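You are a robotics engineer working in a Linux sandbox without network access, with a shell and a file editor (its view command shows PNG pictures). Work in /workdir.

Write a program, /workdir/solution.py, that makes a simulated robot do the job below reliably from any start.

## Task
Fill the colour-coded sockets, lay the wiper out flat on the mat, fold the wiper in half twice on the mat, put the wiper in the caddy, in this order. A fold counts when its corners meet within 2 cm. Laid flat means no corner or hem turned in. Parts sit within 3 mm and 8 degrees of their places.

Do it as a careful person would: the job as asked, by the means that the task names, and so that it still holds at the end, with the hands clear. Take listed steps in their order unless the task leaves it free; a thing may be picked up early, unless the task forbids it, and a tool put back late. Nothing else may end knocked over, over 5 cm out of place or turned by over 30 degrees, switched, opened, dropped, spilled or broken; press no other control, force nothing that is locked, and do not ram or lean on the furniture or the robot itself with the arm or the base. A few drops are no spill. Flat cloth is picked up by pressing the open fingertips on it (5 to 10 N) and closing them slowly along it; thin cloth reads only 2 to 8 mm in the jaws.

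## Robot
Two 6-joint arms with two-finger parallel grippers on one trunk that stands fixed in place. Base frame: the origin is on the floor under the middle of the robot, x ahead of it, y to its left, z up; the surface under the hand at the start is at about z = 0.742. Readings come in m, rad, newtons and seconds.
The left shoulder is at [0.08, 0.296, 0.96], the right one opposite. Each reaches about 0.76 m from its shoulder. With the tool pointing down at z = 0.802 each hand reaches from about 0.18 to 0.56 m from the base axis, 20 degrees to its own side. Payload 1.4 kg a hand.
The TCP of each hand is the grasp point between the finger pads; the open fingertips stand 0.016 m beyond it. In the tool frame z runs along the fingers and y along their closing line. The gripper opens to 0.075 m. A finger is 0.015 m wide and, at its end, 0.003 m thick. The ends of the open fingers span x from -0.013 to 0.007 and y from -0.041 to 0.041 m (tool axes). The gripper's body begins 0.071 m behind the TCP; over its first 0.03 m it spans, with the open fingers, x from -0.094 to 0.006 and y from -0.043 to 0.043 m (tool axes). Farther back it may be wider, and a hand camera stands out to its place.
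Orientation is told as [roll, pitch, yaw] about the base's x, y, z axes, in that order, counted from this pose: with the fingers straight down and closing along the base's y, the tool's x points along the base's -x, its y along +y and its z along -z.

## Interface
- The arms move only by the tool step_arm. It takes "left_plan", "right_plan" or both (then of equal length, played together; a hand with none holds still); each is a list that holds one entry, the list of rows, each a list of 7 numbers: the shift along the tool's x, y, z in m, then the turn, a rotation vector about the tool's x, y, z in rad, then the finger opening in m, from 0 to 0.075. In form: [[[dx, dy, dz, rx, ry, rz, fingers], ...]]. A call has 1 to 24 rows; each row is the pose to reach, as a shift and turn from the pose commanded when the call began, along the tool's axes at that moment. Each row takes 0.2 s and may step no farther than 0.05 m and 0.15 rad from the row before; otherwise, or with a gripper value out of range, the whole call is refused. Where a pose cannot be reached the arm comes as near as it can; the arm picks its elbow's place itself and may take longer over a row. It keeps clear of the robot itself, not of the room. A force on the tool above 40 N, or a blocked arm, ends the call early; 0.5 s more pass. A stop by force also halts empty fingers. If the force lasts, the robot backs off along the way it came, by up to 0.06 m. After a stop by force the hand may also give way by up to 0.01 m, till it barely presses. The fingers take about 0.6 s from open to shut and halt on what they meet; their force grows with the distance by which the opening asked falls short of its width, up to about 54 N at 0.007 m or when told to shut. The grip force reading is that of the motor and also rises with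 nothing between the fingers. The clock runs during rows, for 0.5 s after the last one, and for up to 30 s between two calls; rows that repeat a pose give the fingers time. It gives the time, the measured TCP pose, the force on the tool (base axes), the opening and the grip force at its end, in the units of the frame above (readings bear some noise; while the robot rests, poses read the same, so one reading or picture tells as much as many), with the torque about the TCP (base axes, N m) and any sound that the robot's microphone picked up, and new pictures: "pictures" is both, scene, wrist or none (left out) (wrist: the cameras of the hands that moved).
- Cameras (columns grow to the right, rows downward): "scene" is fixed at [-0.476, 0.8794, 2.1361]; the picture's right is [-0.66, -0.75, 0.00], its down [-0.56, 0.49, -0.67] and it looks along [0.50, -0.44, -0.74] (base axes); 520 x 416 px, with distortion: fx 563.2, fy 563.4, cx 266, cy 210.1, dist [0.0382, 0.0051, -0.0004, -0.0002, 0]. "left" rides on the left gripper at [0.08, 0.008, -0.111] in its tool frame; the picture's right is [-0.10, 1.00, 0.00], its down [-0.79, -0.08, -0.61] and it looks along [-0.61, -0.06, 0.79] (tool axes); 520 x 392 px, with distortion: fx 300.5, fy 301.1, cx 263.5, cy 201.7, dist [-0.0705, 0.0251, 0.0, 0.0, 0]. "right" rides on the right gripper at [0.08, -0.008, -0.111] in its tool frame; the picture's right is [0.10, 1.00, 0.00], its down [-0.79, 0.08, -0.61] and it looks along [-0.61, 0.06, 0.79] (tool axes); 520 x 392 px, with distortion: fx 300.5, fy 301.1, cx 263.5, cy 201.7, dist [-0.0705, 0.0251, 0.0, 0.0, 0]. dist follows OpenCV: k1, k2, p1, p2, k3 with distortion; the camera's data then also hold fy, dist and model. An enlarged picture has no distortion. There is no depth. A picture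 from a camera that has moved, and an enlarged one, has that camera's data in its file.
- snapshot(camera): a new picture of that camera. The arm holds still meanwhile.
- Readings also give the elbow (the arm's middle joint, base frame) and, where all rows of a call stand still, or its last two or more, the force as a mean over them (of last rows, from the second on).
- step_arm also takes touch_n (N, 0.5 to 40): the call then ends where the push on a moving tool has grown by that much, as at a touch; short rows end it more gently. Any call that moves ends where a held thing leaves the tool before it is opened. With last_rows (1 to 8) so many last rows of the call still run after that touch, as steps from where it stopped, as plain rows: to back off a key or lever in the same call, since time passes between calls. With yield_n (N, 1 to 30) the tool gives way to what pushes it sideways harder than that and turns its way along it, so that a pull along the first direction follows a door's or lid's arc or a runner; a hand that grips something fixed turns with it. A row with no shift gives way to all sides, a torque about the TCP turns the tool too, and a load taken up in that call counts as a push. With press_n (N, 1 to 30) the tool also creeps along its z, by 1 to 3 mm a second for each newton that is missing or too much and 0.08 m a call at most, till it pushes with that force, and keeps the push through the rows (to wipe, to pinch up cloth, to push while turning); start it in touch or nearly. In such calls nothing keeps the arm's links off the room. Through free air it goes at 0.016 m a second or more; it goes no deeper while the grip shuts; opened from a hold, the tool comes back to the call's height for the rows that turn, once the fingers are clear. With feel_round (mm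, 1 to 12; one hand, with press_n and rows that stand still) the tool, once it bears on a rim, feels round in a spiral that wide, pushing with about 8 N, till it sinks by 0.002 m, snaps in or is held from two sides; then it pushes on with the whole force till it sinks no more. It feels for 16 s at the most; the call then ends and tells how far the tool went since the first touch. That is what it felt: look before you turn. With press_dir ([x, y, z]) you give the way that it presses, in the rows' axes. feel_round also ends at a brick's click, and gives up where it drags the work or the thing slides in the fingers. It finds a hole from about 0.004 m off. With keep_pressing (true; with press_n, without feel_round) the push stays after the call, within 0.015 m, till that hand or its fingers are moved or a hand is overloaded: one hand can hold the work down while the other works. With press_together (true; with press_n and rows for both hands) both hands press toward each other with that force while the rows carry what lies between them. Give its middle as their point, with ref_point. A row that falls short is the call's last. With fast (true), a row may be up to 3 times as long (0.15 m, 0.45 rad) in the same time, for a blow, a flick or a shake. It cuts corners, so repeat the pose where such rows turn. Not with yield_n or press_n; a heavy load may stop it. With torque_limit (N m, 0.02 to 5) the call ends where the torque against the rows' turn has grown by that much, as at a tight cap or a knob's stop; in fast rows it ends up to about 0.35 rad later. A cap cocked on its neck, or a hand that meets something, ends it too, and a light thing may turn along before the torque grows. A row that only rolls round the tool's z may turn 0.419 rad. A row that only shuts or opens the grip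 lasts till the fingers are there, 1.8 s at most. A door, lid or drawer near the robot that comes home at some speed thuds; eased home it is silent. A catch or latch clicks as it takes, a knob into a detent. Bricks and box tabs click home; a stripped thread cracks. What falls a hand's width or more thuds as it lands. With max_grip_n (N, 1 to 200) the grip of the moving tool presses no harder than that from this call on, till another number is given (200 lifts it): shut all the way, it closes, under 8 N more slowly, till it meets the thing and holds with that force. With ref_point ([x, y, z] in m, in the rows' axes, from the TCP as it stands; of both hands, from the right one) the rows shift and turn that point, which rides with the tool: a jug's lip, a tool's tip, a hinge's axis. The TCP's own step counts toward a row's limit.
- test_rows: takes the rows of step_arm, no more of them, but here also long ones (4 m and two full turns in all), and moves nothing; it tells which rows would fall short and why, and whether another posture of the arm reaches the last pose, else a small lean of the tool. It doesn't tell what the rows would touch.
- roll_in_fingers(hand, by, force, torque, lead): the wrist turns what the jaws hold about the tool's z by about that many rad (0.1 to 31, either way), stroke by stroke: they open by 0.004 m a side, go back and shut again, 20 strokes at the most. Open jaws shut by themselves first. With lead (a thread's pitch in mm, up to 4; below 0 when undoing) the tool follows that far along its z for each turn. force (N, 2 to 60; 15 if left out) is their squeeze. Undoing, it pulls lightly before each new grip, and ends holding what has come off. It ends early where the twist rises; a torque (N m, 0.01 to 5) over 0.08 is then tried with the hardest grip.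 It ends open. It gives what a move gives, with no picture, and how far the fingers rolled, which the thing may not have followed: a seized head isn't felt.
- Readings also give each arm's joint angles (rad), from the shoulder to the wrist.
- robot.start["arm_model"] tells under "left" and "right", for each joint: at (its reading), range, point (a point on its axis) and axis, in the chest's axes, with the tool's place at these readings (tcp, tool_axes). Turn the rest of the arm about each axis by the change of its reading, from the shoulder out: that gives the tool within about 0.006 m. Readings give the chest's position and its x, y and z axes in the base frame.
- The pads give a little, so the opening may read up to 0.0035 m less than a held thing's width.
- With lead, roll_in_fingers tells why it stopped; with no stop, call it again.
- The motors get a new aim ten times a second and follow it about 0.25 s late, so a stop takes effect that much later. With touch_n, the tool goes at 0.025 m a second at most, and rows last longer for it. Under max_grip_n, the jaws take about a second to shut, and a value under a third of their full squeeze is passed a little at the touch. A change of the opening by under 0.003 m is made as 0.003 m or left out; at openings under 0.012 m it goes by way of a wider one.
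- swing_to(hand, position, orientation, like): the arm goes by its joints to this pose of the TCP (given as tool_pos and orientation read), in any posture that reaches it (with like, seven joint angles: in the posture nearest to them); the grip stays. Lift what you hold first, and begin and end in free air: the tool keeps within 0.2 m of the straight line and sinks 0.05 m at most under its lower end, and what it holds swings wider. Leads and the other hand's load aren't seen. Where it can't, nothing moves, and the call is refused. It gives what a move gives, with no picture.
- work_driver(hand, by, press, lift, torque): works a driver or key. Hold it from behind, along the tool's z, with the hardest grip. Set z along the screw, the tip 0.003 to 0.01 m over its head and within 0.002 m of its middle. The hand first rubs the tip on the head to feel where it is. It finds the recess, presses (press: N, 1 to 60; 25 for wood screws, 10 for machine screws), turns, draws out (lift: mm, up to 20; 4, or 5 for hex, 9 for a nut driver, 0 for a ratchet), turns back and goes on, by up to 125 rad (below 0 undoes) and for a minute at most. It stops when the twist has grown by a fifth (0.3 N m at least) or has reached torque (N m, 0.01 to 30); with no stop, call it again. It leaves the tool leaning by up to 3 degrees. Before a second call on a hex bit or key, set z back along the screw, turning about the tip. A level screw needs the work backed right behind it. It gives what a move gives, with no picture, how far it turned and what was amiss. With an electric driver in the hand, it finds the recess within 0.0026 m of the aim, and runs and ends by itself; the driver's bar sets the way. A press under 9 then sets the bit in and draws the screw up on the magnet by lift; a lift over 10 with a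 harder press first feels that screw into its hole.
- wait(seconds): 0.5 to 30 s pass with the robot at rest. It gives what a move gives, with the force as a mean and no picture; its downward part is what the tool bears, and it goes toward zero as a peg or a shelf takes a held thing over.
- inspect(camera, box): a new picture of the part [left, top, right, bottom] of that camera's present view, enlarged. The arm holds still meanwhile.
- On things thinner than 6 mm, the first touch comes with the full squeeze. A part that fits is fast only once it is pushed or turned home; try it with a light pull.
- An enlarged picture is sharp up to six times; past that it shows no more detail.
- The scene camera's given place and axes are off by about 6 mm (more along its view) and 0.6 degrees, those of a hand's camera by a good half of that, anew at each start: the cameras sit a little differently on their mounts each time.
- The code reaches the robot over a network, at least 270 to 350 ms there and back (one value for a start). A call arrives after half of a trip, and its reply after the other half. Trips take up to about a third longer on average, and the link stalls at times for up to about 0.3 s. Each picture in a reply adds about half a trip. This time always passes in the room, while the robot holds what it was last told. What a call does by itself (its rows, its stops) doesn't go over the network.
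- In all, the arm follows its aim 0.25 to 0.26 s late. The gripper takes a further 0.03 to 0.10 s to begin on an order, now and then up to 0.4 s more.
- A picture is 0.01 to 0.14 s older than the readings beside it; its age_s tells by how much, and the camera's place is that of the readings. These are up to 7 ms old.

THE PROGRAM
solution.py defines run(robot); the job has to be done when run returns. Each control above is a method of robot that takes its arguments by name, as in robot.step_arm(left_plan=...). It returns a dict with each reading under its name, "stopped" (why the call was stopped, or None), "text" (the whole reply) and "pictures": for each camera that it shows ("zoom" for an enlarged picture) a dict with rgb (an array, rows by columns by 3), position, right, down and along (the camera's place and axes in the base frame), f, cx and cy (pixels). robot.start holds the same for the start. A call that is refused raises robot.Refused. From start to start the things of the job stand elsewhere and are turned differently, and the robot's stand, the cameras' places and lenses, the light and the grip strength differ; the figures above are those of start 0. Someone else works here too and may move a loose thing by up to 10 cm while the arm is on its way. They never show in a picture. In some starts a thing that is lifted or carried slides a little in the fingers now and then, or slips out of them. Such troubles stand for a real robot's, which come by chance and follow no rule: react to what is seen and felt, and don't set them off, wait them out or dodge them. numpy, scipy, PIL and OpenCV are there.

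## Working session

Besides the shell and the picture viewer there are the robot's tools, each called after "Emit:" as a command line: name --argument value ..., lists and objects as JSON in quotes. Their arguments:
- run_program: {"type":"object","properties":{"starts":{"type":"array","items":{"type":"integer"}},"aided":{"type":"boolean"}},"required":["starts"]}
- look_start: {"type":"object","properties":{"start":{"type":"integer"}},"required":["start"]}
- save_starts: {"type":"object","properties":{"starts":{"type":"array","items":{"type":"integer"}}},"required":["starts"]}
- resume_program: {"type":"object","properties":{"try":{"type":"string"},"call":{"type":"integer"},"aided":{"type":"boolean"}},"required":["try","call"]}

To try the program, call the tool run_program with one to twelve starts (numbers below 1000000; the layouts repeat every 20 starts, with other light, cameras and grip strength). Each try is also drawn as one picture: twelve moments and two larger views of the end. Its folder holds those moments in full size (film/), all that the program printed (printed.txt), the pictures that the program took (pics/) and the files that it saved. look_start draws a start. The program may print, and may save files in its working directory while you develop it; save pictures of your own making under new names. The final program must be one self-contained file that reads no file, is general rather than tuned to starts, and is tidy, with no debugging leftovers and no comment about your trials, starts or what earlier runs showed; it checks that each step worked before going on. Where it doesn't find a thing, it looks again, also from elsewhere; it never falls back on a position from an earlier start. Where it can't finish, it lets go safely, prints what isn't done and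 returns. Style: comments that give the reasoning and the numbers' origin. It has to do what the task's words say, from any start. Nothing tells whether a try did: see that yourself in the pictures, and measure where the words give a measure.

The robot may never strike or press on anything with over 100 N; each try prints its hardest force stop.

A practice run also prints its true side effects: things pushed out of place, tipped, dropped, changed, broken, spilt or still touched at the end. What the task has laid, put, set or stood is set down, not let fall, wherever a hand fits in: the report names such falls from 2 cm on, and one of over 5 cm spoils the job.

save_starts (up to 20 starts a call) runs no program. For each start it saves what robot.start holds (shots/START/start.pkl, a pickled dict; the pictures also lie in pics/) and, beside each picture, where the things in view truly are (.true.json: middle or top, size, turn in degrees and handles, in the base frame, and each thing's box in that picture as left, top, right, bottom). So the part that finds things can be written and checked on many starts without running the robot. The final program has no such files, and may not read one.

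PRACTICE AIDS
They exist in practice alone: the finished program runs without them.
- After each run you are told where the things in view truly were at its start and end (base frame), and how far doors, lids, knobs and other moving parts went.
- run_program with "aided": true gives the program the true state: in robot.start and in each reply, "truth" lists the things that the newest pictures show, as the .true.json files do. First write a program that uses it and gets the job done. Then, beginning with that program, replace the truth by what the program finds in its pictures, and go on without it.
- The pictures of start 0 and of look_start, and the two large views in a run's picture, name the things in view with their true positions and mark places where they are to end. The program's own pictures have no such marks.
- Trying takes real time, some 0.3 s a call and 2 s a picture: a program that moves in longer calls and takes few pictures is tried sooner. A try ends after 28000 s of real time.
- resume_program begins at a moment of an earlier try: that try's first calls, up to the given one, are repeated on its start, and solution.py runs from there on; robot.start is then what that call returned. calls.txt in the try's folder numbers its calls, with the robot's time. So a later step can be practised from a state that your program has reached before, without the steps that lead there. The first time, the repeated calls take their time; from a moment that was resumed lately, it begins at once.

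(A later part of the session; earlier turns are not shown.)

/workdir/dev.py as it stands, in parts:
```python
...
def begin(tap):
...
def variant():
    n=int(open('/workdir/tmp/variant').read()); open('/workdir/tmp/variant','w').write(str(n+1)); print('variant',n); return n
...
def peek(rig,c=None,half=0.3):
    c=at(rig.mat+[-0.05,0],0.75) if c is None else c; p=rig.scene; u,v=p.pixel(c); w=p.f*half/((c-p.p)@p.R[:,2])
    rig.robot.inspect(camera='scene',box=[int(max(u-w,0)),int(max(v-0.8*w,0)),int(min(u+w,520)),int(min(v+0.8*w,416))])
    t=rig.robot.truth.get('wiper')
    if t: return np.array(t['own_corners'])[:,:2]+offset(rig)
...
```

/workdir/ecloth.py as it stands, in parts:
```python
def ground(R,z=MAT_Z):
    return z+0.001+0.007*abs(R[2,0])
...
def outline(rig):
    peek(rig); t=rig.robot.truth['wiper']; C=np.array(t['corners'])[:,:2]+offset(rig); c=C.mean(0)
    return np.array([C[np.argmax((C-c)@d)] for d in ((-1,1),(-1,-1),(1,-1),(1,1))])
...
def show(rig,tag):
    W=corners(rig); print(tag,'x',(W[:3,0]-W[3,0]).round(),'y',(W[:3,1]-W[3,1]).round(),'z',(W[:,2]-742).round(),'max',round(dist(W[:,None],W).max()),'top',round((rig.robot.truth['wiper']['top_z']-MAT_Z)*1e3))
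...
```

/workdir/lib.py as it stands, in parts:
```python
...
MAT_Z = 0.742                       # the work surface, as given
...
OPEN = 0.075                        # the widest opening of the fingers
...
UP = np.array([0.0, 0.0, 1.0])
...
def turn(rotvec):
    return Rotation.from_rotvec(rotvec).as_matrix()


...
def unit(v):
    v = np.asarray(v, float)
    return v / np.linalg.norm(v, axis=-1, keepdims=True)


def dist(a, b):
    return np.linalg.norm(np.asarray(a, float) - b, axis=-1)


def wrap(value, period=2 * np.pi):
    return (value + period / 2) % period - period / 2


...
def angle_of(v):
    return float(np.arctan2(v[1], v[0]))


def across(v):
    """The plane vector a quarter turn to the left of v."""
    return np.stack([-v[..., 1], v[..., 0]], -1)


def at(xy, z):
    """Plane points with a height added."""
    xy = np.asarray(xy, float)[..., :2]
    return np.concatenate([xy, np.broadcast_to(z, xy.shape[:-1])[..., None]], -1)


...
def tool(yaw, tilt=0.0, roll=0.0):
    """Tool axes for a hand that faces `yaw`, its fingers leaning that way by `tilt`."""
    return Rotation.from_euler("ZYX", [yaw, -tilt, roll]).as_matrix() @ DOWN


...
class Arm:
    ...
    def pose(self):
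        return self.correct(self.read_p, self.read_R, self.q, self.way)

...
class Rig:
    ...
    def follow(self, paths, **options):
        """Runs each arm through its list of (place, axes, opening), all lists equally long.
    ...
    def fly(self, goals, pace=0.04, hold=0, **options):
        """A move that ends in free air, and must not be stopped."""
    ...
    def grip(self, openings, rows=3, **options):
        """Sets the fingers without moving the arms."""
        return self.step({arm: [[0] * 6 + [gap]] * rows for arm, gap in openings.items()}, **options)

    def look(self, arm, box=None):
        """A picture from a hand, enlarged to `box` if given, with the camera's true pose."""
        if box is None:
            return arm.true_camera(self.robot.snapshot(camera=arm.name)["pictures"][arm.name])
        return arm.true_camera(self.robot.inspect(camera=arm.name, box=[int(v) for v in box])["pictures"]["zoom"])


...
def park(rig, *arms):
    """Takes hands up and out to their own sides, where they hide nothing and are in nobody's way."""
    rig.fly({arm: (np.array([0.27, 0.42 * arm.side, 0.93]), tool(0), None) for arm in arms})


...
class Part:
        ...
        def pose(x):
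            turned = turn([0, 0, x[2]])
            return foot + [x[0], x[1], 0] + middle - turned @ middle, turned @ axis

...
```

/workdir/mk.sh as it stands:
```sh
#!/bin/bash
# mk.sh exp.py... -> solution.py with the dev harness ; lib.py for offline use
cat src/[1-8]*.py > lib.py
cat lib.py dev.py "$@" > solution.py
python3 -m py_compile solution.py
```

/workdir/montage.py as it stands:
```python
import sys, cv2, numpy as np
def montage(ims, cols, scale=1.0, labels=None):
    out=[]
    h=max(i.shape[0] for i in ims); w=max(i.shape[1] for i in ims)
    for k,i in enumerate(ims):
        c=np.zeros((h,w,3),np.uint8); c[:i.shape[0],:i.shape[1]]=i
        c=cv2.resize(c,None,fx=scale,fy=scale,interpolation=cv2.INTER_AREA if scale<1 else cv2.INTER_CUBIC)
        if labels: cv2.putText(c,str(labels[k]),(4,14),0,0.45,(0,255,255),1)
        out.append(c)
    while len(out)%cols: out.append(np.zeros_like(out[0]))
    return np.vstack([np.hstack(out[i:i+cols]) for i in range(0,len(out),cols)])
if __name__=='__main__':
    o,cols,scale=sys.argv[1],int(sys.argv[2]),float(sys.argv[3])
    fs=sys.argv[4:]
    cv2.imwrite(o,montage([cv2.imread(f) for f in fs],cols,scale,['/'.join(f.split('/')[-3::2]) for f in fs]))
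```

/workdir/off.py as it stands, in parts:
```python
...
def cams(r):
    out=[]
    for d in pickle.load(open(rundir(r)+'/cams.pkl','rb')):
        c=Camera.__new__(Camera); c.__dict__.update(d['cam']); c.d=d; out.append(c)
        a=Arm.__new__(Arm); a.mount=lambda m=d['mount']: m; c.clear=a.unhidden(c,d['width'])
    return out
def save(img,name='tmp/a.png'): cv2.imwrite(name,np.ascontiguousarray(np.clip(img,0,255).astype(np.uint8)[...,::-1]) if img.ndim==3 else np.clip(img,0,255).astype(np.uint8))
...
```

```bash
cd /workdir && cat src/55_kitting.py; cat t13.py lg.py; ls runs | tail -30; cat shots/0/pics/*scene.true.json | python3 -c "
import json,sys
d=json.load(sys.stdin)
for t in (d if isinstance(d,list) else d.get('things',d)): 
    if 'wiper' in str(t.get('name','')) or 'caddy' in str(t.get('name','')): print(t)"
```

```text
# ---------------------------------------------------------------------------------------------
# Step 1: the parts go into their sockets, by the left hand
# ---------------------------------------------------------------------------------------------

GRIP_HEIGHT = 0.029     # fingertips above a part's foot: 9 mm are left over the strip when it is home
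GRIP_AHEAD = 0.004      # the pads' middle lies this far ahead of the fingertips' line
ABOVE_PARTS = 0.85      # fingertips at this height clear the tallest part, even in its socket


class Kitting:
    def __init__(self, rig):
        self.rig, self.arm = rig, rig.left
        self.parts, self.caddy = kit(), Caddy()
        self.held = None        # the part in the fingers,
        self.in_hand = None     # and its foot and axis in their frame
        self.glimpses = []      # pictures from places where a part was not as expected
        self.chance = np.random.default_rng(0)

    def floor_at(self, xy):
        if self.caddy.within(CADDY_BOX, xy):
            return TRAY_Z if self.caddy.within(TRAY_BOX, xy) else STRIP_Z
        return MAT_Z if (np.abs(xy[:2] - self.rig.mat) < MAT_HALF).all() else TABLE_Z

    def things(self, but=None):
        """Points on the parts, to keep clear of."""
        return np.reshape([part.surface() for part in self.parts if part is not but and part.foot is not None], (-1, 3))

    def survey(self):
        """Finds the caddy and all the parts; if some are missing, it looks from more places."""
        arm, caddy = self.arm, self.caddy
        cameras, self.glimpses = self.glimpses, []
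        rounds = [[(0.2, 0.3, 0.95, 0), (0.31, 0.37, 0.95, 0), (0.39, 0.3, 0.94, 0)],
                  [(0.3, 0.15, 0.95, -0.9), (0.22, 0.2, 0.94, -1.5), (0.24, 0.46, 0.94, 1.1), (0.37, 0.45, 0.94, 0.6)],
                  [(0.42, 0.1, 0.93, -0.4), (0.3, -0.03, 0.94, -0.9), (0.22, 0.4, 0.9, -1.2), (0.46, 0.36, 0.9, 0)]]
        for views in rounds:
            for x, y, z, yaw in views:
                p = np.array([x, y, z])
                self.rig.fly({arm: (p, tool(yaw, arm.least_tilt([p], yaw)), OPEN)}, hold=1)
                cameras.append(self.rig.look(arm))
            if not (any([caddy.sight(camera) for camera in cameras]) if caddy.slots else caddy.read_code(cameras)):
                continue
            for part in self.parts:
                part.seated = self.in_socket(part, cameras)
                home = at(caddy.socket(part), TRAY_Z), UP
                part.foot, part.axis = home if part.seated else part.locate(cameras, self.floor_at)
            # A part that seems to lie may only be seen badly, so that calls for the second round too.
            if all(part.foot is not None and (part.axis[2] > 0.7 or len(cameras) > 5) for part in self.parts):
                return
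        if caddy.slots is None:
            raise Unfinished("the caddy's sockets are nowhere to be seen")

    def in_socket(self, part, cameras):
        """Whether pictures show a part standing sunk in its socket."""
        foot, votes = at(self.caddy.socket(part), TRAY_Z), []
        for camera in cameras:
            # Standing on the strip instead, it would show 2 cm higher and longer.
            match, in_view, _ = part.sunk().overlap(camera, foot, UP)
            votes.append(in_view * np.array([1, match, part.overlap(camera, at(foot, STRIP_Z), UP)[0]]))
        seen, home, proud = np.sum(votes, axis=0)
        # Seated parts give 0.45 to 0.85, one that lies across its socket up to 0.5.  What was felt decides between.
        return home > 0.35 * seen - 0.01 if part.seated else home > max(0.55 * seen, 0.3, proud - 0.08 * seen)

    def close_up(self, point, half=110):
        """An enlarged picture round a point."""
        half = np.array([half, 0.75 * half])
        middle = np.clip(self.arm.camera_at(*self.arm.pose).pixel(point), half, self.arm.lens.clear.shape[::-1] - half)
        return self.rig.look(self.arm, np.r_[middle - half, middle + half])

    def hover(self, part, tips, opening, yaws, tilts):
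        """Goes above a part, turned for an easy grip with a free view, and finds it anew from there."""
        arm, others, options = self.arm, self.things(part), []
        above = at(tips, ABOVE_PARTS)
        for yaw in yaws:
            for tilt in {arm.least_tilt([tips, above], yaw, least) for least in tilts}:
                R = tool(yaw, tilt)
                eye = arm.camera_at(above, R).p
                past_deck = np.interp(DECK[1], [TABLE_Z, eye[2]], [tips[0] - part.radius, eye[0]]) - DECK[0]
                room = min([hand_room(tips + up * UP, R, opening, others) for up in (0, 0.02, 0.04)] + [0.012])
                if tilt < 0.46:
                    # Chance decides between equals, so a second try is not the same as the first.
                    options.append((200 * room + 20 * min(past_deck, 0) - 2 * abs(tilt) - 0.1 * abs(yaw - 0.3)
                                    + 0.3 * self.chance.random() * part.mishaps, yaw, tilt))
        for _, yaw, tilt in sorted(options, reverse=True):
            R = tool(yaw, tilt)
            if self.rig.allows(arm, [(above, R), (tips - [0.006, 0, 0], R)]):
                self.rig.fly({arm: (above, R, opening)}, hold=1)
                self.find_again(part)
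                return yaw, R
        raise Unfinished(f"the {part.name} is out of reach")

    def find_again(self, part):
        score, foot, axis = part.refined(self.close_up(part.foot + part.middle * part.axis), part.foot, part.axis, 0.015)
        self.note = round(score, 2)
        if score < 0.45:
            self.glimpses = [self.rig.look(self.arm)]
            raise Unfinished(f"the {part.name} is no longer where it was")
        part.foot, part.axis = foot, axis

    def take(self, part, tips, R):
        """Goes straight down round a part and grips it.  The arm's lag, read part way, is made up for."""
        arm = self.arm
        lag = np.zeros(2)
        for height in (0.045, 0.02, -0.001):
            self.rig.fly({arm: (tips + at(lag, height), R, None)}, pace=0.015)
            lag += 0.7 * (tips - arm.pose[0])[:2]
        self.rig.grip({arm: 0.0})
        if not -0.005 < arm.width - 2 * part.radius < 0.002:        # the pads give by up to 3.5 mm
            raise Unfinished(f"the fingers didn't close on the {part.name}")
        p, R = arm.pose
        # The fingers have pushed it to the middle between them and squared it to their pads.
        self.held, self.in_hand = part, (R.T @ (part.foot - p) * [1, 0, 1], unit(R.T @ part.axis * [1, 0, 1]))

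    def holding(self, foot, yaw):
        """The hand's pose that holds the part upright with its foot at a place."""
        in_hand, axis = self.in_hand
        R = tool(yaw, np.arctan2(-axis[0], -axis[2]))
        return foot - R @ in_hand, R, 0.0

    def held_pose(self):
        p, R = self.arm.pose
        return p + R @ self.in_hand[0], R @ self.in_hand[1]

    def check_hold(self, stopped):
        part = self.held
        if self.arm.width < part.radius:
            self.held = None
            raise Unfinished(f"the {part.name} slipped from the fingers")
        if stopped:
            raise Unfinished(f"a move with the {part.name} was cut short: {stopped}")

    def carry(self, goal):
        """Takes the hand to a pose, with the held part no higher than the things on the way call for."""
        part, start, others = self.held, self.arm.pose, self.things(self.held)
        count = int(max(dist(start[0][:2], goal[0][:2]) / 0.012, np.linalg.norm(rotvec(start[1].T @ goal[1])) / 0.1))
        poses = [between(start, goal, share) for share in np.linspace(0, 1, count + 2)]
        for p, R in poses:
            ends = p + (self.in_hand[0] + [[0], [0.5 * part.height], [part.height]] * self.in_hand[1]) @ R.T
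            lowest = ends[:, 2].min() - part.radius * np.hypot(*(R @ self.in_hand[1])[:2])
            floor = STRIP_Z if self.caddy.within(CADDY_BOX, ends, 0.035).any() else MAT_Z
            below = dist(others[:, None, :2], ends[:, :2]).min(1) < part.radius + 0.012
            p[2] += others[below, 2].max(initial=floor) + 0.012 - lowest
            while hand_room(p, R, 2 * part.radius, others) < 0.007:
                p[2] += 0.005
        heights = ndimage.maximum_filter1d([p[2] for p, _ in poses], 3)
        corners = [start] + [(at(p, z), R) for (p, R), z in zip(poses, heights)] + [goal]
        path = [(*between(a, b, share), 0.0) for a, b in zip(corners, corners[1:])
                for share in np.linspace(0, 1, int(dist(a[0], b[0]) / 0.018) + 2)[1:]]
        self.check_hold(self.rig.follow({self.arm: path}))

    def set_down(self, goal):
        """Carries the held part to where the hand at this pose rests it on its floor, and lets go."""
        arm, part = self.arm, self.held
        p, R = goal[:2]
        self.carry((p + 0.012 * UP, R))
        self.check_hold(self.rig.move({arm: (p - 0.003 * UP, R, 0.0)}, pace=0.006))
        foot, axis = self.held_pose()
        part.foot, part.axis = foot, UP if axis[2] > 0.7 else unit(at(axis, 0))
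        self.let_go(0.016)

    def let_go(self, spare):
        arm = self.arm
        self.rig.grip({arm: 2 * self.held.radius + spare})
        self.held = None
        self.rise()

    def rise(self):
        """Straight up until the fingers are clear of everything."""
        p, R = self.arm.pose
        if p[2] < ABOVE_PARTS - 0.005:
            self.rig.fly({self.arm: (at(p, ABOVE_PARTS), R, None)}, pace=0.02)

    def sight_socket(self):
        """Measures the caddy from close by, and returns the picture."""
        caddy = self.caddy
        camera = self.close_up(at(caddy.socket(self.held), STRIP_Z + 0.005), 130)

        def labels():
            return fit_edges(camera, caddy.wire, [*caddy.origin, caddy.yaw], [0.004, 0.004, 0.02], [0.004, 0.002, 0.001])

        caddy.sight(camera)
        x, share = labels()
        if share < 0.5 and caddy.sight(self.rig.look(self.arm)):
            x, share = labels()
        if share < 0.5:
            raise Unfinished("the caddy is no longer where it was")
        caddy.origin, caddy.yaw = x[:2], x[2]
        return camera

    def sight_hold(self, camera, slid):
        """Measures how the part now sits in the fingers, given how far it is known to have slid up."""
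        part, (p, R), (foot, axis) = self.held, self.arm.pose, self.held_pose()

        def pose(x):    # slid along itself, swung about the closing line, and shifted across the pads
            swung = turn(R[:, 1] * x[1]) @ axis
            return foot + 0.036 * (axis - swung) + x[0] * swung + x[2] * R[:, 1] + x[3] * np.cross(R[:, 1], axis), swung

        def fit(slide, swing, spread):
            return fit_edges(camera, lambda x: part.wire(camera, *pose(x)), [slide, swing, 0, 0], spread,
                             [0.003, 0.0015, 0.001])

        # One picture hardly tells a slide from a shift, so the part is taken to sit as before while that fits.
        y, share = fit(slid, 0, [0.0002, 0.01, 0.0007, 0.002])
        if share < 0.65:
            guesses = [(slide, swing) for slide in (0, -0.005, -0.01) for swing in (0, 0.15, -0.15)] + [(-0.015, 0)]
            other, better = max((fit(*guess, [0.003, 0.05, 0.0007, 0.001]) for guess in guesses), key=lambda fit: fit[1])
            if better > share + 0.12:
                y, share = other, better
        if share < 0.4:
            raise Unfinished(f"the {part.name} has shifted too far in the fingers")
        foot, axis = pose(y)
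        self.in_hand = R.T @ (foot - p), R.T @ axis
        self.note = round(share, 2), (y * [1000, 57, 1000, 1000]).round(1).tolist()

    def insert(self, part):
        """Puts the held part into its socket, which has only 0.8 mm to spare on each side."""
        arm, caddy = self.arm, self.caddy
        # Turned by 0.9 rad toward the empty side, the fingers pass in front of the neighbour.
        options = []
        for yaw in caddy.yaw + np.arange(-1.2, 1.3, 0.15):
            p, R, _ = self.holding(at(caddy.socket(part), TRAY_Z), yaw)
            room = min(hand_room(p, R, 2 * part.radius + 0.006, self.things(part)), 0.007)
            options.append((room + 0.1 * min(arm.ease(at(p, ABOVE_PARTS), R), 0.05) - 1e-4 * abs(yaw - 0.3), yaw))
        yaw = max(options)[1]

        def go(offset, *heights):
            """Takes the foot through heights over the rim; returns how far it then is from the socket's mouth."""
            poses = [self.holding(at(caddy.socket(part) + offset, STRIP_Z + height), yaw) for height in heights]
            self.check_hold(self.rig.follow({arm: poses}))
            return self.held_pose()[0] - at(caddy.socket(part), STRIP_Z)

        slid = 0.0
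        for attempt in range(8):
            # Over the dark hole the foot's edge wouldn't show, so it is measured over the tray's edge.
            self.carry(self.holding(at(caddy.socket(part) + 0.028 * heading(caddy.yaw), STRIP_Z + 0.016), yaw)[:2])
            self.sight_hold(self.sight_socket(), slid)
            # If measuring twice hasn't helped, the aim goes round the measured place.
            aim = 0.0012 * heading(2.4 * attempt) * (attempt > 1)
            go(0.014 * heading(caddy.yaw), 0.016)
            lag = aim - go(aim, 0.016, 0.016, 0.011, 0.006)[:2]
            self.sight_socket()
            # Friction leaves the hand a millimetre or two off, but alike each time it comes down alike.
            descent, T = (0.012, 0.012, 0.008, 0.004), []
            for _ in range(4):
                miss = aim - go(aim + lag, *descent, 0.001)[:2]
                T.append((miss * 1000).round(1).tolist())
                if dist(miss, 0) < 0.0005:
                    break
                lag += 0.8 * miss
            else:
                go(aim + lag, *descent)
            # Pressed on the rim with 6 N, the soft arm still reads 3 to 5 mm deep; in the hole, 10 or more.
            end = go(aim + lag, -0.002, -0.005, -0.009, -0.013)
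            depth = -end[2]
            self.trace.append((self.note, T, (end * 1000).round(1).tolist()))
            if depth > 0.008 and -go(aim + lag, -0.018, -0.023)[2] > 0.016:
                part.foot, part.axis, part.seated = at(caddy.socket(part), TRAY_Z), UP, True
                self.let_go(0.006)
                part.seated = self.in_socket(part, [self.rig.look(arm)])
                return
            slid = depth - 0.004 if abs(depth - 0.004) > 0.002 else 0.0
            go(aim + lag, 0.0, 0.008, 0.016)
        raise Unfinished(f"the {part.name} won't go into its socket")

    def pick(self, part):
        """Takes a standing part from above."""
        height = part.foot[2] + GRIP_HEIGHT
        # Close to the deck the wrist has room only if the fingers lean back toward the robot.
        tilts = (0, -0.25) if part.foot[0] < DECK[0] + 0.08 else (0,)
        yaw, R = self.hover(part, at(part.foot, height), 2 * part.radius + 0.02, np.arange(-1.8, 1.9, 0.2), tilts)
        self.take(part, at(part.foot[:2] - GRIP_AHEAD * heading(yaw), height), R)

    def free_spot(self):
        """A place on the mat, in easy reach and away from the parts."""
        spots = [np.array([x, self.rig.mat[1] + y]) for x in self.rig.mat[0] - np.array([0.1, 0.15]) for y in (0.1, 0.03)]
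        return max(spots, key=lambda spot: dist(self.things(self.held)[:, :2], spot).min(initial=0.12))

    def stand_up(self, part):
        """Stands a fallen part on its foot.  That takes room, so it is first laid out on the mat."""
        arm, opening = self.arm, 2 * part.radius + 0.016

        def tips(height):
            return part.foot + 0.031 * part.axis + (height - part.radius) * UP

        def nearest(yaw):
            return yaw + wrap(angle_of(part.axis) - yaw, np.pi)

        along = wrap(angle_of(part.axis) + np.array([0, np.pi]))
        yaw, R = self.hover(part, tips(0.004), opening, along, (0,))
        self.take(part, tips(0.004), turn((nearest(yaw) - yaw) * UP) @ R)
        # Facing across its arm, the hand can lean far forward and far back.
        spot, (_, R) = self.free_spot(), arm.pose
        sideways = arm.outward(spot) + np.pi / 2
        facing = sideways if part.axis[:2] @ heading(yaw) < 0 else sideways - np.pi
        self.carry((at(arm.pose[0], arm.pose[0][2] + 0.012), R))
        halfway = turn(wrap(arm.outward(spot) - yaw) * UP) @ R
        self.carry((at(spot, MAT_Z + 0.02), halfway))
        self.set_down((at(spot, MAT_Z + 0.004), turn(wrap(facing - yaw) * UP) @ R))

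        # Gripped with the fingers leaning 45 degrees toward its foot, it is upright when they lean as far back.
        self.rig.fly({arm: (at(spot, ABOVE_PARTS), tool(arm.outward(spot)), opening)})
        self.rig.fly({arm: (at(spot, ABOVE_PARTS), tool(sideways), opening)}, hold=1)
        part.foot[2] = MAT_Z + part.radius
        self.find_again(part)
        yaw = nearest(sideways)
        self.rig.fly({arm: (tips(0.06), tool(yaw, 0.78), opening)})
        self.take(part, tips(0.008), tool(yaw, 0.78))
        upright = self.holding(at(spot, MAT_Z), yaw)
        for goal in ((tips(0.055), arm.pose[1], 0.0), (upright[0] + 0.02 * UP, *upright[1:])):
            self.check_hold(self.rig.move({arm: goal}, pace=0.015))
        self.set_down(upright)
        part.foot[2] = MAT_Z
        self.rig.fly({arm: (at(spot, ABOVE_PARTS), tool(yaw), None)})

    def recover(self):
        """After a mishap: stands or lays what is still held on the mat, and gets the hand clear."""
        arm = self.arm
        if self.held and arm.width > self.held.radius:
            p, R = arm.pose
            foot, axis = self.held_pose()
            lowest = foot[2] - self.held.radius * np.hypot(*axis[:2])
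            self.set_down((at(self.free_spot(), MAT_Z + p[2] - lowest), R))
        self.held = None
        if arm.width > 0.003:
            self.rig.grip({arm: min(arm.width + 0.007, OPEN)})
        self.rise()
        self.rig.robot.wait(seconds=2)      # a fallen part has to come to rest

    def run(self):
        self.trace = []
        self.survey()
        while True:
            left = [part for part in self.parts if not part.seated]
            # Along the row, so that each part has a neighbour on one side only; a troublesome one waits.
            part = min(left, key=lambda part: (part.mishaps // 5, self.caddy.slots[part.colour]), default=None)
            if part is None:
                return
            if part.mishaps >= 8:
                raise Unfinished("not in their sockets: " + ", ".join(part.name for part in left))
            try:
                if part.foot is None:
                    raise Unfinished(f"the {part.name} is nowhere to be seen")
                if part.axis[2] < 0.7:
                    self.stand_up(part)
                self.pick(part)
                self.insert(part)
                if not part.seated:
                    raise Unfinished(f"the {part.name} doesn't show in its socket")
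            except Unfinished as mishap:
                print(f"trying again: {mishap}")
                part.mishaps += 1
                self.recover()
                self.survey()
from off import *
from montage import montage
r=sys.argv[1]; a,b=int(sys.argv[2]),int(sys.argv[3]); C=[c for c in cams(r) if a<=c.d['n']<=b]
if len(sys.argv)>6: C=[c for c in C if c.d['zoom']==bool(int(sys.argv[6]))]
cv2.imwrite('tmp/a.png',montage([np.ascontiguousarray(c.rgb[...,::-1]) for c in C],int(sys.argv[4]),float(sys.argv[5]),[f"{c.d['n']} w{c.d['width']*1000:.1f}" for c in C]))
from off import *
L=pickle.load(open(rundir(sys.argv[1])+'/log.pkl','rb')); a,b=int(sys.argv[2]),int(sys.argv[3]); hands=sys.argv[4].split(',') if len(sys.argv)>4 else ['left']
for i,(n,k,o) in enumerate(L):
    if a<=i<=b and 'time_s' in o and n not in('inspect','snapshot'):
        print(i,n[:4],round(o['time_s'],1),*[f"{len(k.get(h+'_plan',[[]])[0])} {np.round(np.array(o[h+'_tool_pos'])*1000,1).tolist()} F{o[h+'_ft_force']} w{o[h+'_finger_gap']*1000:.1f}" for h in hands],o['stopped'] or '',o.get('sound',''))
034_start0
035_start0
036_start1
036_start10
036_start2
036_start3
036_start4
036_start5
036_start6
036_start7
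036_start8
036_start9
037_start0
037_start13
038_start11
038_start12
038_start13
038_start14
038_start15
038_start16
038_start17
038_start18
039_start16
040_start0
041_start0
042_start0
043_start0
044_start0
045_start0
046_start0
{'name': 'wiper', 'centre': [0.451, -0.362, 0.742], 'corners': [[0.298, -0.513, 0.742], [0.635, -0.481, 0.741], [0.603, -0.205, 0.743], [0.273, -0.248, 0.744]], 'top_z': 0.75, 'own_corners': [[0.273, -0.248, 0.744], [0.298, -0.513, 0.742], [0.635, -0.481, 0.741], [0.603, -0.205, 0.743]], 'lies_open': 0.99, 'box': [296, 113, 417, 192]}
{'name': 'caddy', 'top': [0.488, 0.275, 0.744], 'size': [0.2, 0.258], 'yaw': -90.0}
{'name': 'caddy', 'centre': [0.46, 0.275, 0.752], 'size': [0.216, 0.33, 0.024], 'yaw': -90.0, 'tilt': 0, 'foot_top_z': [0.74, 0.764], 'box': [156, 190, 277, 293]}
```

```bash
cd /workdir && cat off.py && cat runs/046_start0/printed.txt && python3 t13.py 046_start0 0 999 3 0.9 && cat runs/010_start0/printed.txt | tail -5
```

```text
import pickle,glob,sys
from lib import *
np.set_printoptions(linewidth=200, suppress=True, precision=4)
def rundir(r): return sorted(glob.glob('runs/*'))[-1] if r=='last' else (r if r.startswith('runs') else glob.glob('runs/'+r+'*')[0])
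def cams(r):
    out=[]
    for d in pickle.load(open(rundir(r)+'/cams.pkl','rb')):
        c=Camera.__new__(Camera); c.__dict__.update(d['cam']); c.d=d; out.append(c)
        a=Arm.__new__(Arm); a.mount=lambda m=d['mount']: m; c.clear=a.unhidden(c,d['width'])
    return out
def save(img,name='tmp/a.png'): cv2.imwrite(name,np.ascontiguousarray(np.clip(img,0,255).astype(np.uint8)[...,::-1]) if img.ndim==3 else np.clip(img,0,255).astype(np.uint8))
def start(s): return pickle.load(open(f'shots/{s}/start.pkl','rb'))
def off(c): return c.d['mat']-np.array(c.d['truth']['mat_top']['top'][:2])
def txy(c,name): return np.array(c.d['truth'][name]['centre'][:2])+off(c)
NAMES=['wax stick','red gauge','green gauge','tip brush','oil dropper']
def crop_fit(c,p,foot,axis,text,size=200,half=45,extra=None):
    u,v=c.pixel(foot+axis*p.height/2); k=size/(2*half)
    M=np.array([[k,0,size/2-k*u],[0,k,size/2-k*v]]); im=cv2.warpAffine(c.rgb,M,(size,size),flags=cv2.INTER_CUBIC)
    if hasattr(c,'colours'):
        m=cv2.warpAffine(c.colours[p.colour].astype(np.uint8)*255,M,(size,size))>127; im[m^ndimage.binary_erosion(m)]=(0,255,255)
    W=p.wire(c,foot,axis)[0]
    if extra is not None: W=np.r_[W,extra]
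    for q in c.pixel(W)@M[:,:2].T+M[:,2]: cv2.circle(im,(int(round(q[0])),int(round(q[1]))),0,(255,0,255),-1)
    cv2.putText(im,text,(2,12),0,0.42,(0,0,0),1); return im
def sheet(ims,cols):
    ims=ims+[ims[0]*0]*(-len(ims)%cols); save(np.vstack([np.hstack(ims[i:i+cols]) for i in range(0,len(ims),cols)]))
import lib,io
class _U(pickle.Unpickler):
    def find_class(s,m,n): return getattr(lib,n) if n in('Rig','Arm','Camera','Part','Caddy','Kitting','Wiper','Folding','Job') and hasattr(lib,n) else super().find_class(m,n)
def states(n=100): return [_U(open(f,'rb')).load() for f in sorted(glob.glob('tmp/states/*.pkl'))[-n:]]
closed 0.045  0.0444 in [7. 7. 7. 7.] y [-7. -7. -6. -6.] top 28
closed 0.02  0.0194 in [13. 13. 15. 15.] y [-15. -14. -11. -11.] top 31
off  0.0701 in [ 7.  7. -5. -5.] y [-15. -14. -12. -12.] top 27
flat  0.0749 in [ 6.  5. -8. -7.] y [-4. -3.  0.  1.] top 15
closed 0.035  0.0336 in [2. 2. 2. 2.] y [-11. -11. -12. -13.] top 24
closed 0.0  0.0053 in [2. 2. 5. 5.] y [-25. -23. -23. -25.] top 28
lift 0.02  0.0036 in [0. 0. 7. 8.] y [-26. -24. -24. -26.] top 39
lift 0.04  0.0036 in [ 3.  4. 11. 12.] y [-35. -33. -25. -28.] top 61
before [[279, -254, 2], [304, -519, 0], [641, -487, -1], [609, -211, 1]] top 8 0.99 sides [333 266 339 278] gaps [74.9, 74.9]
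None [  2. -11.   3.] [-0.6 -2.1  2.5]
laid [[215, 97, 2], [217, -179, 2], [550, -176, 1], [550, 102, 1]] top 3 1.0 sides [335 276 333 278] gaps [74.9, 74.9]
goal [0.3797 0.0888]
CP laid 62 t 94
```

View /workdir/tmp/a.png

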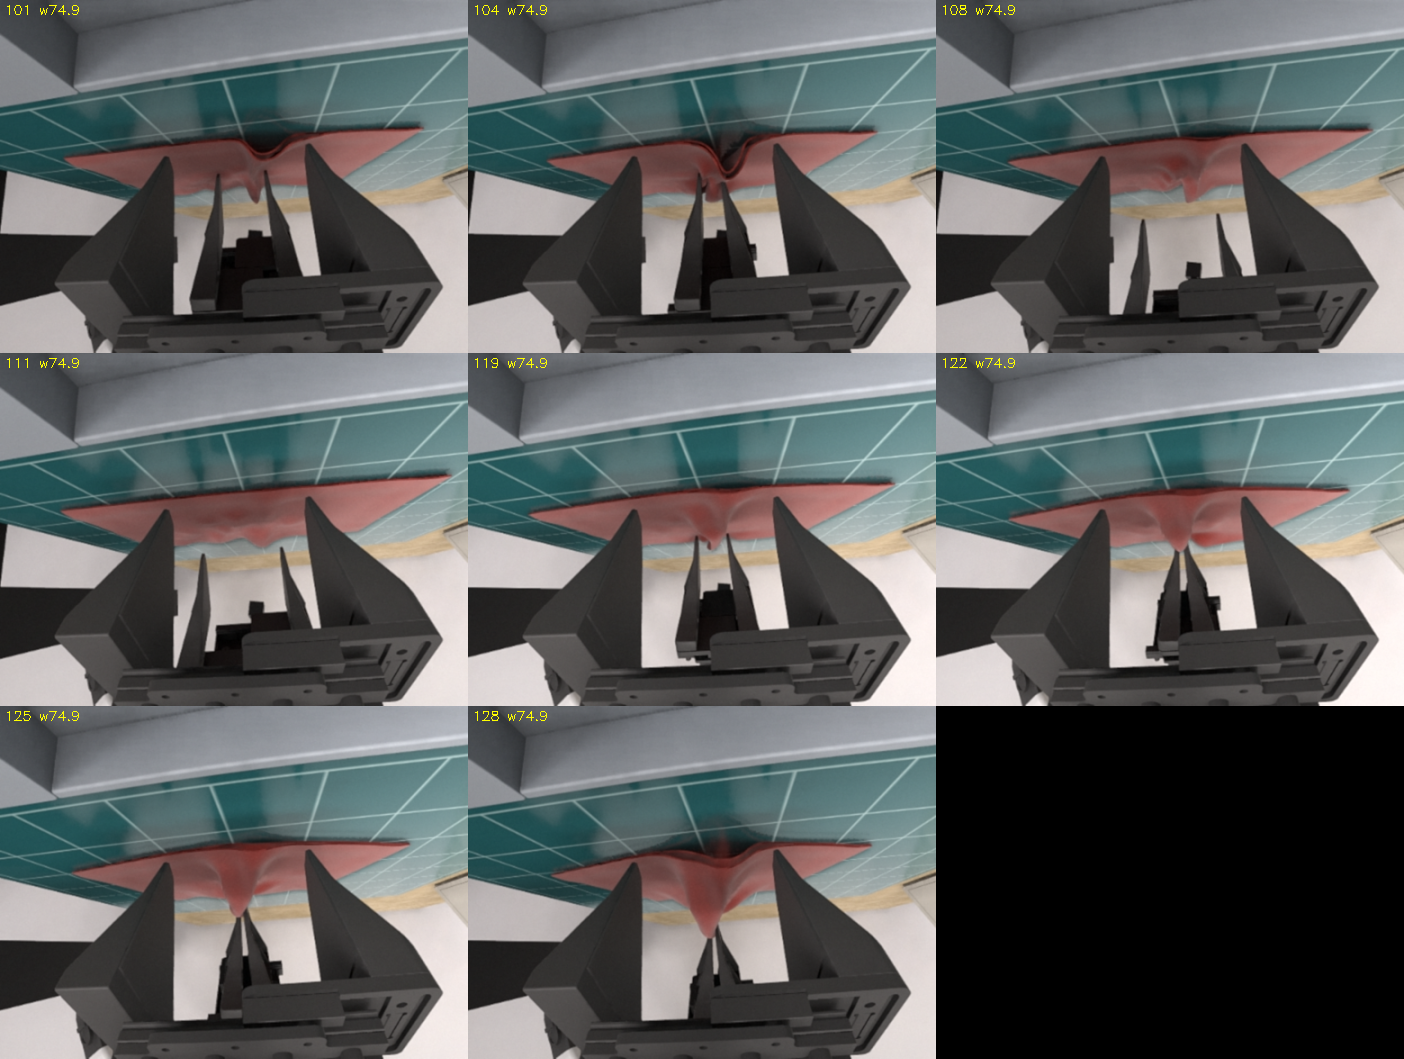

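```bash
cd /workdir && python3 -c "
from off import *
C=cams('046_start0')
ims=[]
for c in (C[0],C[1],C[7]):
    im=c.rgb[120:260,190:370][::-1,::-1]; ims.append(cv2.resize(im,None,fx=2.6,fy=2.6,interpolation=cv2.INTER_CUBIC))
save(np.hstack(ims))"
```

```text
(no output)
```

View /workdir/tmp/a.png

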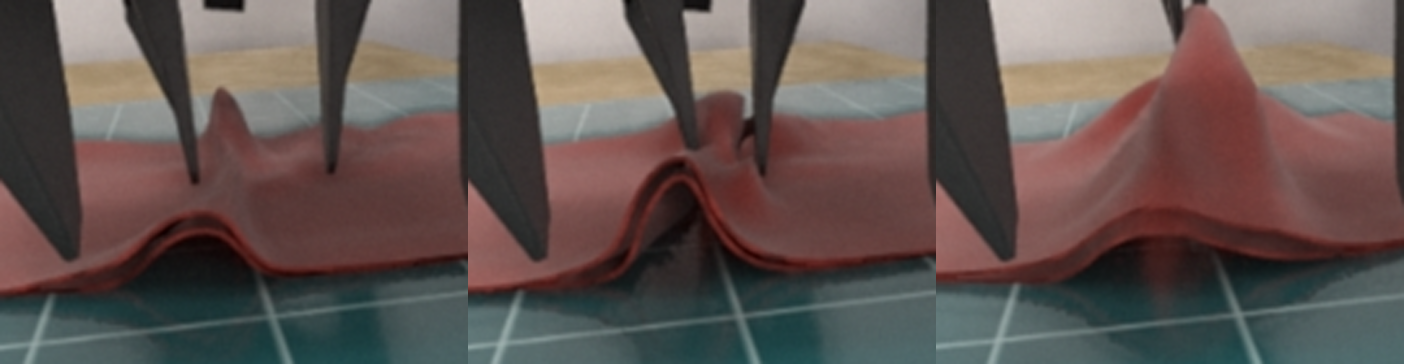

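```bash
cd /workdir && for r in 040 041 042 043 044 045; do echo == $r; grep -v "^CP\|^variant" runs/${r}_start0/printed.txt | cut -c1-130 | tail -7; done; sed -n 1,30p e3.py | cut -c1-200
```

```text
== 040
(0, (0, 0.25), 0) 121 len [-1.  4.  3.] splay [-19.  -8.  -4.] x [-27.  -5.   0.] y [-1.  0. -3.]  4.8
(0, (-0.12, 0), 0) 120 len [4. 4. 5.] splay [-12.  -4.  -3.] x [-24.  -5.  -2.] y [-3. -2. -4.]  4.8
(0, (0, 0), 0.012) 124 len [-6.  4.  2.] splay [-19.  -5.  -5.] x [-26.  -3.  -1.] y [-2. -4. -5.]  4.8
(0, (0, 0), -0.012) 122 len [1. 4. 5.] splay [-17.  -7.  -3.] x [-25.  -3.  -1.] y [ 0. -1. -4.]  4.8
(0.006, (0, 0), 0) 127 len [-2.  3.  2.] splay [-14.  -5.  -4.] x [-26.  -3.  -1.] y [-2. -4. -5.]  4.8
(0.012, (0, 0), 0) 130 len [-2.  3.  2.] splay [-16.  -7.  -2.] x [-24.  -2.   0.] y [ 0. -3. -4.]  4.8
(0, (0, 0), 0) 122 len [-4.  3.  1.] splay [-13.  -5.  -5.] x [-27.  -3.  -1.] y [ 0. -2. -4.]  4.8
== 041
0 0.015 x [-16.  13.  -1.] y [ -2. -31.  -3.] z [3. 1. 1. 2.]
0.75 0.13 x [-38. -31.  -6.] y [  0. -24.  -3.] z [13.  1. 11. 18.]
0.75 0.08 x [-59. -39. -22.] y [  7. -23.  -3.] z [2. 1. 1. 1.]
0.75 0.05 x [-55. -35. -18.] y [  5. -25.  -3.] z [3. 1. 1. 8.]
0.75 0.035 x [-28.  -7.   1.] y [  2. -30.  -3.] z [2. 1. 1. 2.]
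0.75 0.025 x [-15.   2.   0.] y [ -2. -35.  -3.] z [ 3.  1.  7. 14.]
0.75 0.015 x [-7.  8.  1.] y [ -5. -40.  -3.] z [ 3.  1.  6. 13.]
== 042
(22, 0.072, 0.5, 0.02, 14) Fz 2.5 z 6 w [62.4 61.7] in ob ib it ot [7. 6. 7. 7.] after [11. 10. -0. -0.] stopped in row 7 (left ha
(6, 0.072, 0.5, 0.02, 14) Fz 7.0 z 5 w [6.  3.6] in ob ib it ot [36. 27. 23. 23.] after [ 5. -5. -5. -6.] 
(13, 0.072, 0.5, 0.02, 30) Fz 0.2 z 7 w [11.  11.5] in ob ib it ot [35. 33. 22. 20.] after [ 6.  5. -1. -3.] stopped in row 6 (lef
(13, 0.072, 0.5, 0.02, 5) Fz 15.3 z 3 w [8.6 3.4] in ob ib it ot [34. 31. 25. 25.] after [ 7.  4. -8. -7.] 
(13, 0.072, 0.5, 0.008, 14) Fz 13.7 z 3 w [8.6 5. ] in ob ib it ot [35. 34. 24. 26.] after [ 6.  6. -7. -5.] 
(13, 0.072, 0.2, 0.02, 14) Fz 14.1 z 2 w [8.4 3.1] in ob ib it ot [32. 32. 27. 26.] after [ 5.  6. -6. -7.] 
(13, 0.072, 0.7, 0.02, 14) Fz 14.1 z 4 w [8.4 4.3] in ob ib it ot [36. 35. 24. 24.] after [ 7.  6. -6. -6.] 
== 043
         ~~~~~~~~~~^^^^^
  File "solution.py", line 1561, in experiment
    rig.fly({a:(P[a][-1][0]+at(d*0.055,0.045),P[a][-1][1],None) for a in G},pace=0.012)
    ~~~~~~~^^^^^^^^^^^^^^^^^^^^^^^^^^^^^^^^^^^^^^^^^^^^^^^^^^^^^^^^^^^^^^^^^^^^^^^^^^^^
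  File "solution.py", line 546, in fly
    raise Unfinished(f"a move was cut short: {stopped}")
<run_path>.Unfinished: a move was cut short: a row fell short
== 044
         ~~~~~~~~~~^^^^^
  File "solution.py", line 1561, in experiment
    rig.fly({a:(P[a][-1][0]+at(d*0.055,0.045),P[a][-1][1],None) for a in G},pace=0.012)
    ~~~~~~~^^^^^^^^^^^^^^^^^^^^^^^^^^^^^^^^^^^^^^^^^^^^^^^^^^^^^^^^^^^^^^^^^^^^^^^^^^^^
  File "solution.py", line 546, in fly
    raise Unfinished(f"a move was cut short: {stopped}")
<run_path>.Unfinished: a move was cut short: a row fell short
== 045
         ~~~~~~~~~~^^^^^
  File "solution.py", line 1561, in experiment
    rig.fly({a:(P[a][-1][0]+at(d*0.055,0.045),P[a][-1][1],None) for a in G},pace=0.012)
    ~~~~~~~^^^^^^^^^^^^^^^^^^^^^^^^^^^^^^^^^^^^^^^^^^^^^^^^^^^^^^^^^^^^^^^^^^^^^^^^^^^^
  File "solution.py", line 546, in fly
    raise Unfinished(f"a move was cut short: {stopped}")
<run_path>.Unfinished: a move was cut short: a row fell short
def experiment(tap):
    rig=begin(tap); r,l=rig.right,rig.left
    v=variant()
    W=peek(rig); g0=0.04
    G={};E={}
    for a,far,near in ((l,W[3],W[0]),(r,W[2],W[1])):
        src,dst=(far,near) if v in(0,2) else (near,far)
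        d=unit(dst-src); n=np.array([0,-a.side])
        if v<2:
            xy=src+d*(g0/2+0.007)+n*0.015; R=reach(a,xy,-np.pi/2*a.side); goal=dst-d*(g0/2+0.007)+n*0.015
            R1=reach(a,goal,-np.pi/2*a.side)
        else:
            xy=src+d*0.015+n*(g0/2+0.007); R=reach(a,xy,0); goal=dst-d*0.015+n*(g0/2+0.007); R1=tool(0,0.5)
        G[a]=(xy,R); E[a]=[xy,goal,R,R1]
    if v<2: pinch3(rig,G,g0)
    else:
        pinch3(rig,{l:G[l]},g0); E[l][0]=E[l][0]-[0,g0]
        rig.fly({l:(at(E[l][0],MAT_Z+0.008),G[l][1],0)},pace=0.01)
        tell(rig,'one')
        pinch3(rig,{r:G[r]},g0)
        E[l][0]=E[l][0]+[0,g0/2]; E[r][0]=E[r][0]+[0,g0/2]
        E[l][1]=E[l][1]-[0,g0/2]; E[r][1]=E[r][1]+[0,g0/2]
        rig.fly({a:(at(E[a][0],MAT_Z+0.008),G[a][1],0) for a in E},pace=0.01)
    tell(rig,'pinched')
    P={a:arc(*e,0.8,0.012) for a,e in E.items()}
    print(rig.follow({a:p[:10] for a,p in P.items()})); tell(rig,'mid')
    print(rig.follow({a:p[10:] for a,p in P.items()})); tell(rig,'over'); snaps(rig)
    rig.grip({l:0.04,r:0.04},rows=4); snaps(rig)
    rig.fly({a:(at(p1,0.80),R1,None) for a,(p0,p1,R0,R1) in E.items()},pace=0.015)
    park(rig,l,r); tell(rig,'folded')
```

```bash
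cd /workdir && cat > e15.py <<'EOF'
def scoop(rig,a,edge,out,g0,F,tilt,off=0.003):
    """edge: point on the hem; out: outward direction"""
    yaw=wrap(angle_of(out)-np.pi/2,np.pi); R=tool(yaw,tilt); xy=edge+out*(off-g0/2)
    rig.fly({a:(at(xy,0.775),R,g0)}); rig.fly({a:(at(xy,ground(R)+0.01),R,g0)},pace=0.015)
    p=at(xy+0.7*(xy-a.pose[0][:2]),ground(R)); g=g0
    for _ in range(4):
        s=rig.follow({a:[(p,R,g,F*k) for k in (0,0.3,0.6,1,1)]+[(p,R,w,F) for w in np.linspace(g,0,int(g/0.004)+2)[1:]]+[(p,R,0,F)]*3})
        if not s: break
        print('stop',s[:30]); g=a.width
    rig.follow({a:[(p,R,0,F*k) for k in (0.5,0)]})
    print('scoop',a.name,round(a.width*1e3,1),((a.pose[0]-at(xy,MAT_Z))*1e3).round())
    return xy,R
def rolled(R,axis,ang): return turn(at(axis,0)*ang)@R
def experiment(tap):
    rig=begin(tap); r,l=rig.right,rig.left
    v=variant(); g0,F=VAR[v]
    C=outline(rig); a,b=(C[0]+C[3])/2,(C[1]+C[2])/2; n=unit(a-b); u=-across(n); print(C.round(3).tolist())
    xl,Rl=scoop(rig,l,a,n,g0,F,0.0); rig.look(l); show(rig,'L')
    Rl2=rolled(Rl,u,-0.7)
    rig.fly({l:(at(xl-n*0.01,MAT_Z+0.012),Rl2,0)},pace=0.01); rig.look(l)
    C=outline(rig); b=(C[1]+C[2])/2; print(C.round(3).tolist())
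    xr,Rr=scoop(rig,r,b,-n,g0,F,0.0); rig.look(r); show(rig,'R')
    ro=0.45; G={l:(xl-n*0.01,rolled(Rl,u,-ro)),r:(xr,rolled(Rr,u,ro))}; print('sep',dist(xl,xr))
    rig.fly({a:(at(xy,MAT_Z+0.012),R,0) for a,(xy,R) in G.items()},pace=0.01)
    H=0.145; d=-u; pre=-0.10*d; ax=np.cross(UP,at(d,0))
    def poly(pts,step=0.012):
        pts=np.array(pts,float); rows=[]
        for a,b in zip(pts,pts[1:]):
            m=int(max(dist(a[:2],b[:2])/step,abs(a[2]-b[2])/0.1))+1; rows+=list(np.linspace(a,b,m+1)[1:])
        return {a:[(at(xy+pre+d*s,MAT_Z+h),turn(ax*ro)@R,0) for s,h,ro in rows] for a,(xy,R) in G.items()}
    rig.fly({a:(at(xy,MAT_Z+H),R,0) for a,(xy,R) in G.items()},pace=0.012)
    rig.fly({a:(at(xy+pre,MAT_Z+H),R,0) for a,(xy,R) in G.items()},pace=0.02,hold=2); show(rig,'up'); rig.look(l); peek(rig,half=0.17)
    P=poly([(0,H,0),(0.08,0.065,0),(0.14,0.015,0.3),(0.17,0.012,0.3)])
    s=rig.follow(P); show(rig,'down'+(s or '')); rig.look(l); rig.look(r)
    rig.grip({a:0.02 for a in G},rows=3); rig.look(l)
    rig.fly({a:(P[a][-1][0]+at(n*a.side*0.02,0.06),P[a][-1][1],None) for a in G},pace=0.012); show(rig,'end')
    park(rig,l); rig.fly({r:(at(C.mean(0)+[-0.06,0],0.88),tool(0.3),OPEN)}); rig.look(r)
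VAR=[(0.035,8),(0.025,8)]
EOF
echo 0 > tmp/variant; ./mk.sh ecloth.py e15.py; python3 - <<'EOF'
import json,glob
for s in range(20):
    T={}
    for f in glob.glob(f'shots/{s}/pics/*.true.json'):
        d=json.load(open(f))
        for t in (d if isinstance(d,list) else d['things']): T[t['name']+('_top' if 'top' in t else '')]=t
    m=T['mat_top']['top']; print(s,m[:2],[(round(t['centre'][0]-m[0],2),round(t['centre'][1]-m[1],2)) for n,t in T.items() if n in('wax stick','red gauge','green gauge','tip brush','oil dropper')], [(round(c[0]-m[0],2),round(c[1]-m[1],2)) for c in T['wiper']['own_corners']]) if s%2==0 else 0
EOF
```

```text
0 [0.42, -0.07] [(-0.19, 0.4), (-0.19, 0.48), (-0.2, 0.25), (-0.17, 0.31), (-0.1, 0.55)] [(-0.15, -0.18), (-0.12, -0.44), (0.22, -0.41), (0.18, -0.13)]
2 [0.52, -0.02] [(-0.21, 0.29), (-0.2, 0.38), (-0.03, 0.59), (-0.08, 0.49), (-0.2, 0.52)] [(-0.17, -0.17), (-0.17, -0.44), (0.17, -0.43), (0.16, -0.15)]
4 [0.52, -0.12] [(-0.17, 0.34), (-0.1, 0.5), (-0.17, 0.42), (-0.21, 0.28), (-0.2, 0.54)] [(-0.18, -0.31), (-0.1, -0.56), (0.22, -0.46), (0.13, -0.2)]
6 [0.42, -0.12] [(-0.18, 0.28), (-0.18, 0.42), (-0.2, 0.56), (-0.21, 0.37), (-0.11, 0.49)] [(-0.12, -0.22), (-0.16, -0.48), (0.17, -0.53), (0.21, -0.25)]
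8 [0.52, -0.12] [(-0.17, 0.55), (-0.19, 0.27), (-0.09, 0.54), (-0.2, 0.49), (-0.18, 0.41)] [(-0.18, -0.14), (-0.18, -0.4), (0.16, -0.4), (0.15, -0.13)]
10 [0.52, -0.12] [(-0.17, 0.4), (-0.14, 0.55), (-0.16, 0.47), (-0.2, 0.31), (-0.2, 0.51)] [(-0.27, -0.32), (-0.17, -0.57), (0.14, -0.43), (0.02, -0.18)]
12 [0.47, -0.07] [(-0.1, 0.5), (-0.16, 0.45), (-0.15, 0.52), (-0.22, 0.45), (-0.17, 0.38)] [(-0.14, -0.27), (-0.11, -0.54), (0.23, -0.5), (0.19, -0.23)]
14 [0.47, -0.02] [(-0.01, 0.56), (-0.17, 0.36), (-0.2, 0.57), (-0.19, 0.26), (-0.18, 0.3)] [(-0.17, -0.24), (-0.11, -0.5), (0.22, -0.43), (0.15, -0.16)]
16 [0.52, -0.07] [(-0.17, 0.42), (-0.18, 0.28), (-0.17, 0.36), (-0.2, 0.56), (-0.12, 0.49)] [(-0.2, -0.23), (-0.14, -0.49), (0.19, -0.41), (0.13, -0.14)]
18 [0.57, -0.02] [(-0.05, 0.51), (-0.16, 0.26), (-0.12, 0.55), (-0.11, 0.59), (-0.2, 0.43)] [(-0.17, -0.18), (-0.26, -0.43), (0.06, -0.54), (0.14, -0.27)]
```

Emit:
resume_program --try "021_start0" --call 93 --aided true

```text
start 0: the program ran to its end; ended at 207 s after 33 calls; force stops 0; side effects: none; picture: runs/047_start0/film.png
truly, at the start (base frame, m): oil dropper middle [0.234, 0.334, 0.782], turned 131.0 degrees; tip brush middle [0.233, 0.413, 0.776], turned 118.0 degrees; green gauge middle [0.215, 0.179, 0.773], turned -56.0 degrees; red gauge middle [0.249, 0.243, 0.773], turned -59.0 degrees; wax stick middle [0.323, 0.478, 0.771], turned -139.0 degrees; wiper middle [0.451, -0.362, 0.742], its own corners [[0.273, -0.248, 0.744], [0.298, -0.513, 0.742], [0.635, -0.481, 0.741], [0.603, -0.205, 0.743]], 99% lying open; mat top [0.42, -0.07, 0.742], turned -90.0 degrees; caddy top [0.488, 0.275, 0.744], turned -90.0 degrees; caddy middle [0.46, 0.275, 0.752], turned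 -90.0 degrees
truly, at the end (base frame, m): oil dropper middle [0.234, 0.334, 0.782], turned 131.0 degrees; tip brush middle [0.233, 0.413, 0.776], turned 118.0 degrees; green gauge middle [0.215, 0.179, 0.773], turned -56.0 degrees; red gauge middle [0.249, 0.243, 0.773], turned -59.0 degrees; wax stick middle [0.323, 0.478, 0.771], turned -139.0 degrees; wiper middle [0.372, -0.049, 0.755], its own corners [[0.374, -0.011, 0.743], [0.491, -0.04, 0.743], [0.446, 0.045, 0.743], [0.408, 0.054, 0.743]], 31% lying open; mat top [0.42, -0.07, 0.742], turned -90.0 degrees; caddy top [0.488, 0.275, 0.744], turned -90.0 degrees; caddy middle [0.46, 0.275, 0.752], turned -90.0 degrees; leaflet middle [0.769, 0.01, 0.873], turned -90.0 degrees
variant 0
[[0.257, 0.064], [0.247, -0.104], [0.521, -0.123], [0.535, 0.045]]
scoop left 2.2 [-1. -2.  4.]
L x [-270. -273.    2.] y [18. 11. -5.] z [1. 1. 1. 2.] max 275 top 16
[[0.265, 0.071], [0.246, -0.097], [0.522, -0.117], [0.529, 0.053]]
scoop right 2.2 [2. 5. 4.]
R x [-266. -272.    4.] y [20. 15. -4.] z [1. 1. 1. 2.] max 277 top 24
sep 0.13294535122332757
up x [ -50. -119.  -14.] y [  3. -53. -47.] z [41.  1.  1. 49.] max 139 top 159
down x [-37. -71.  44.] y [ 10. -55. -82.] z [1. 1. 1. 1.] max 123 top 44
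end x [-38. -72.  45.] y [  9. -56. -85.] z [1. 1. 1. 1.] max 125 top 45
```

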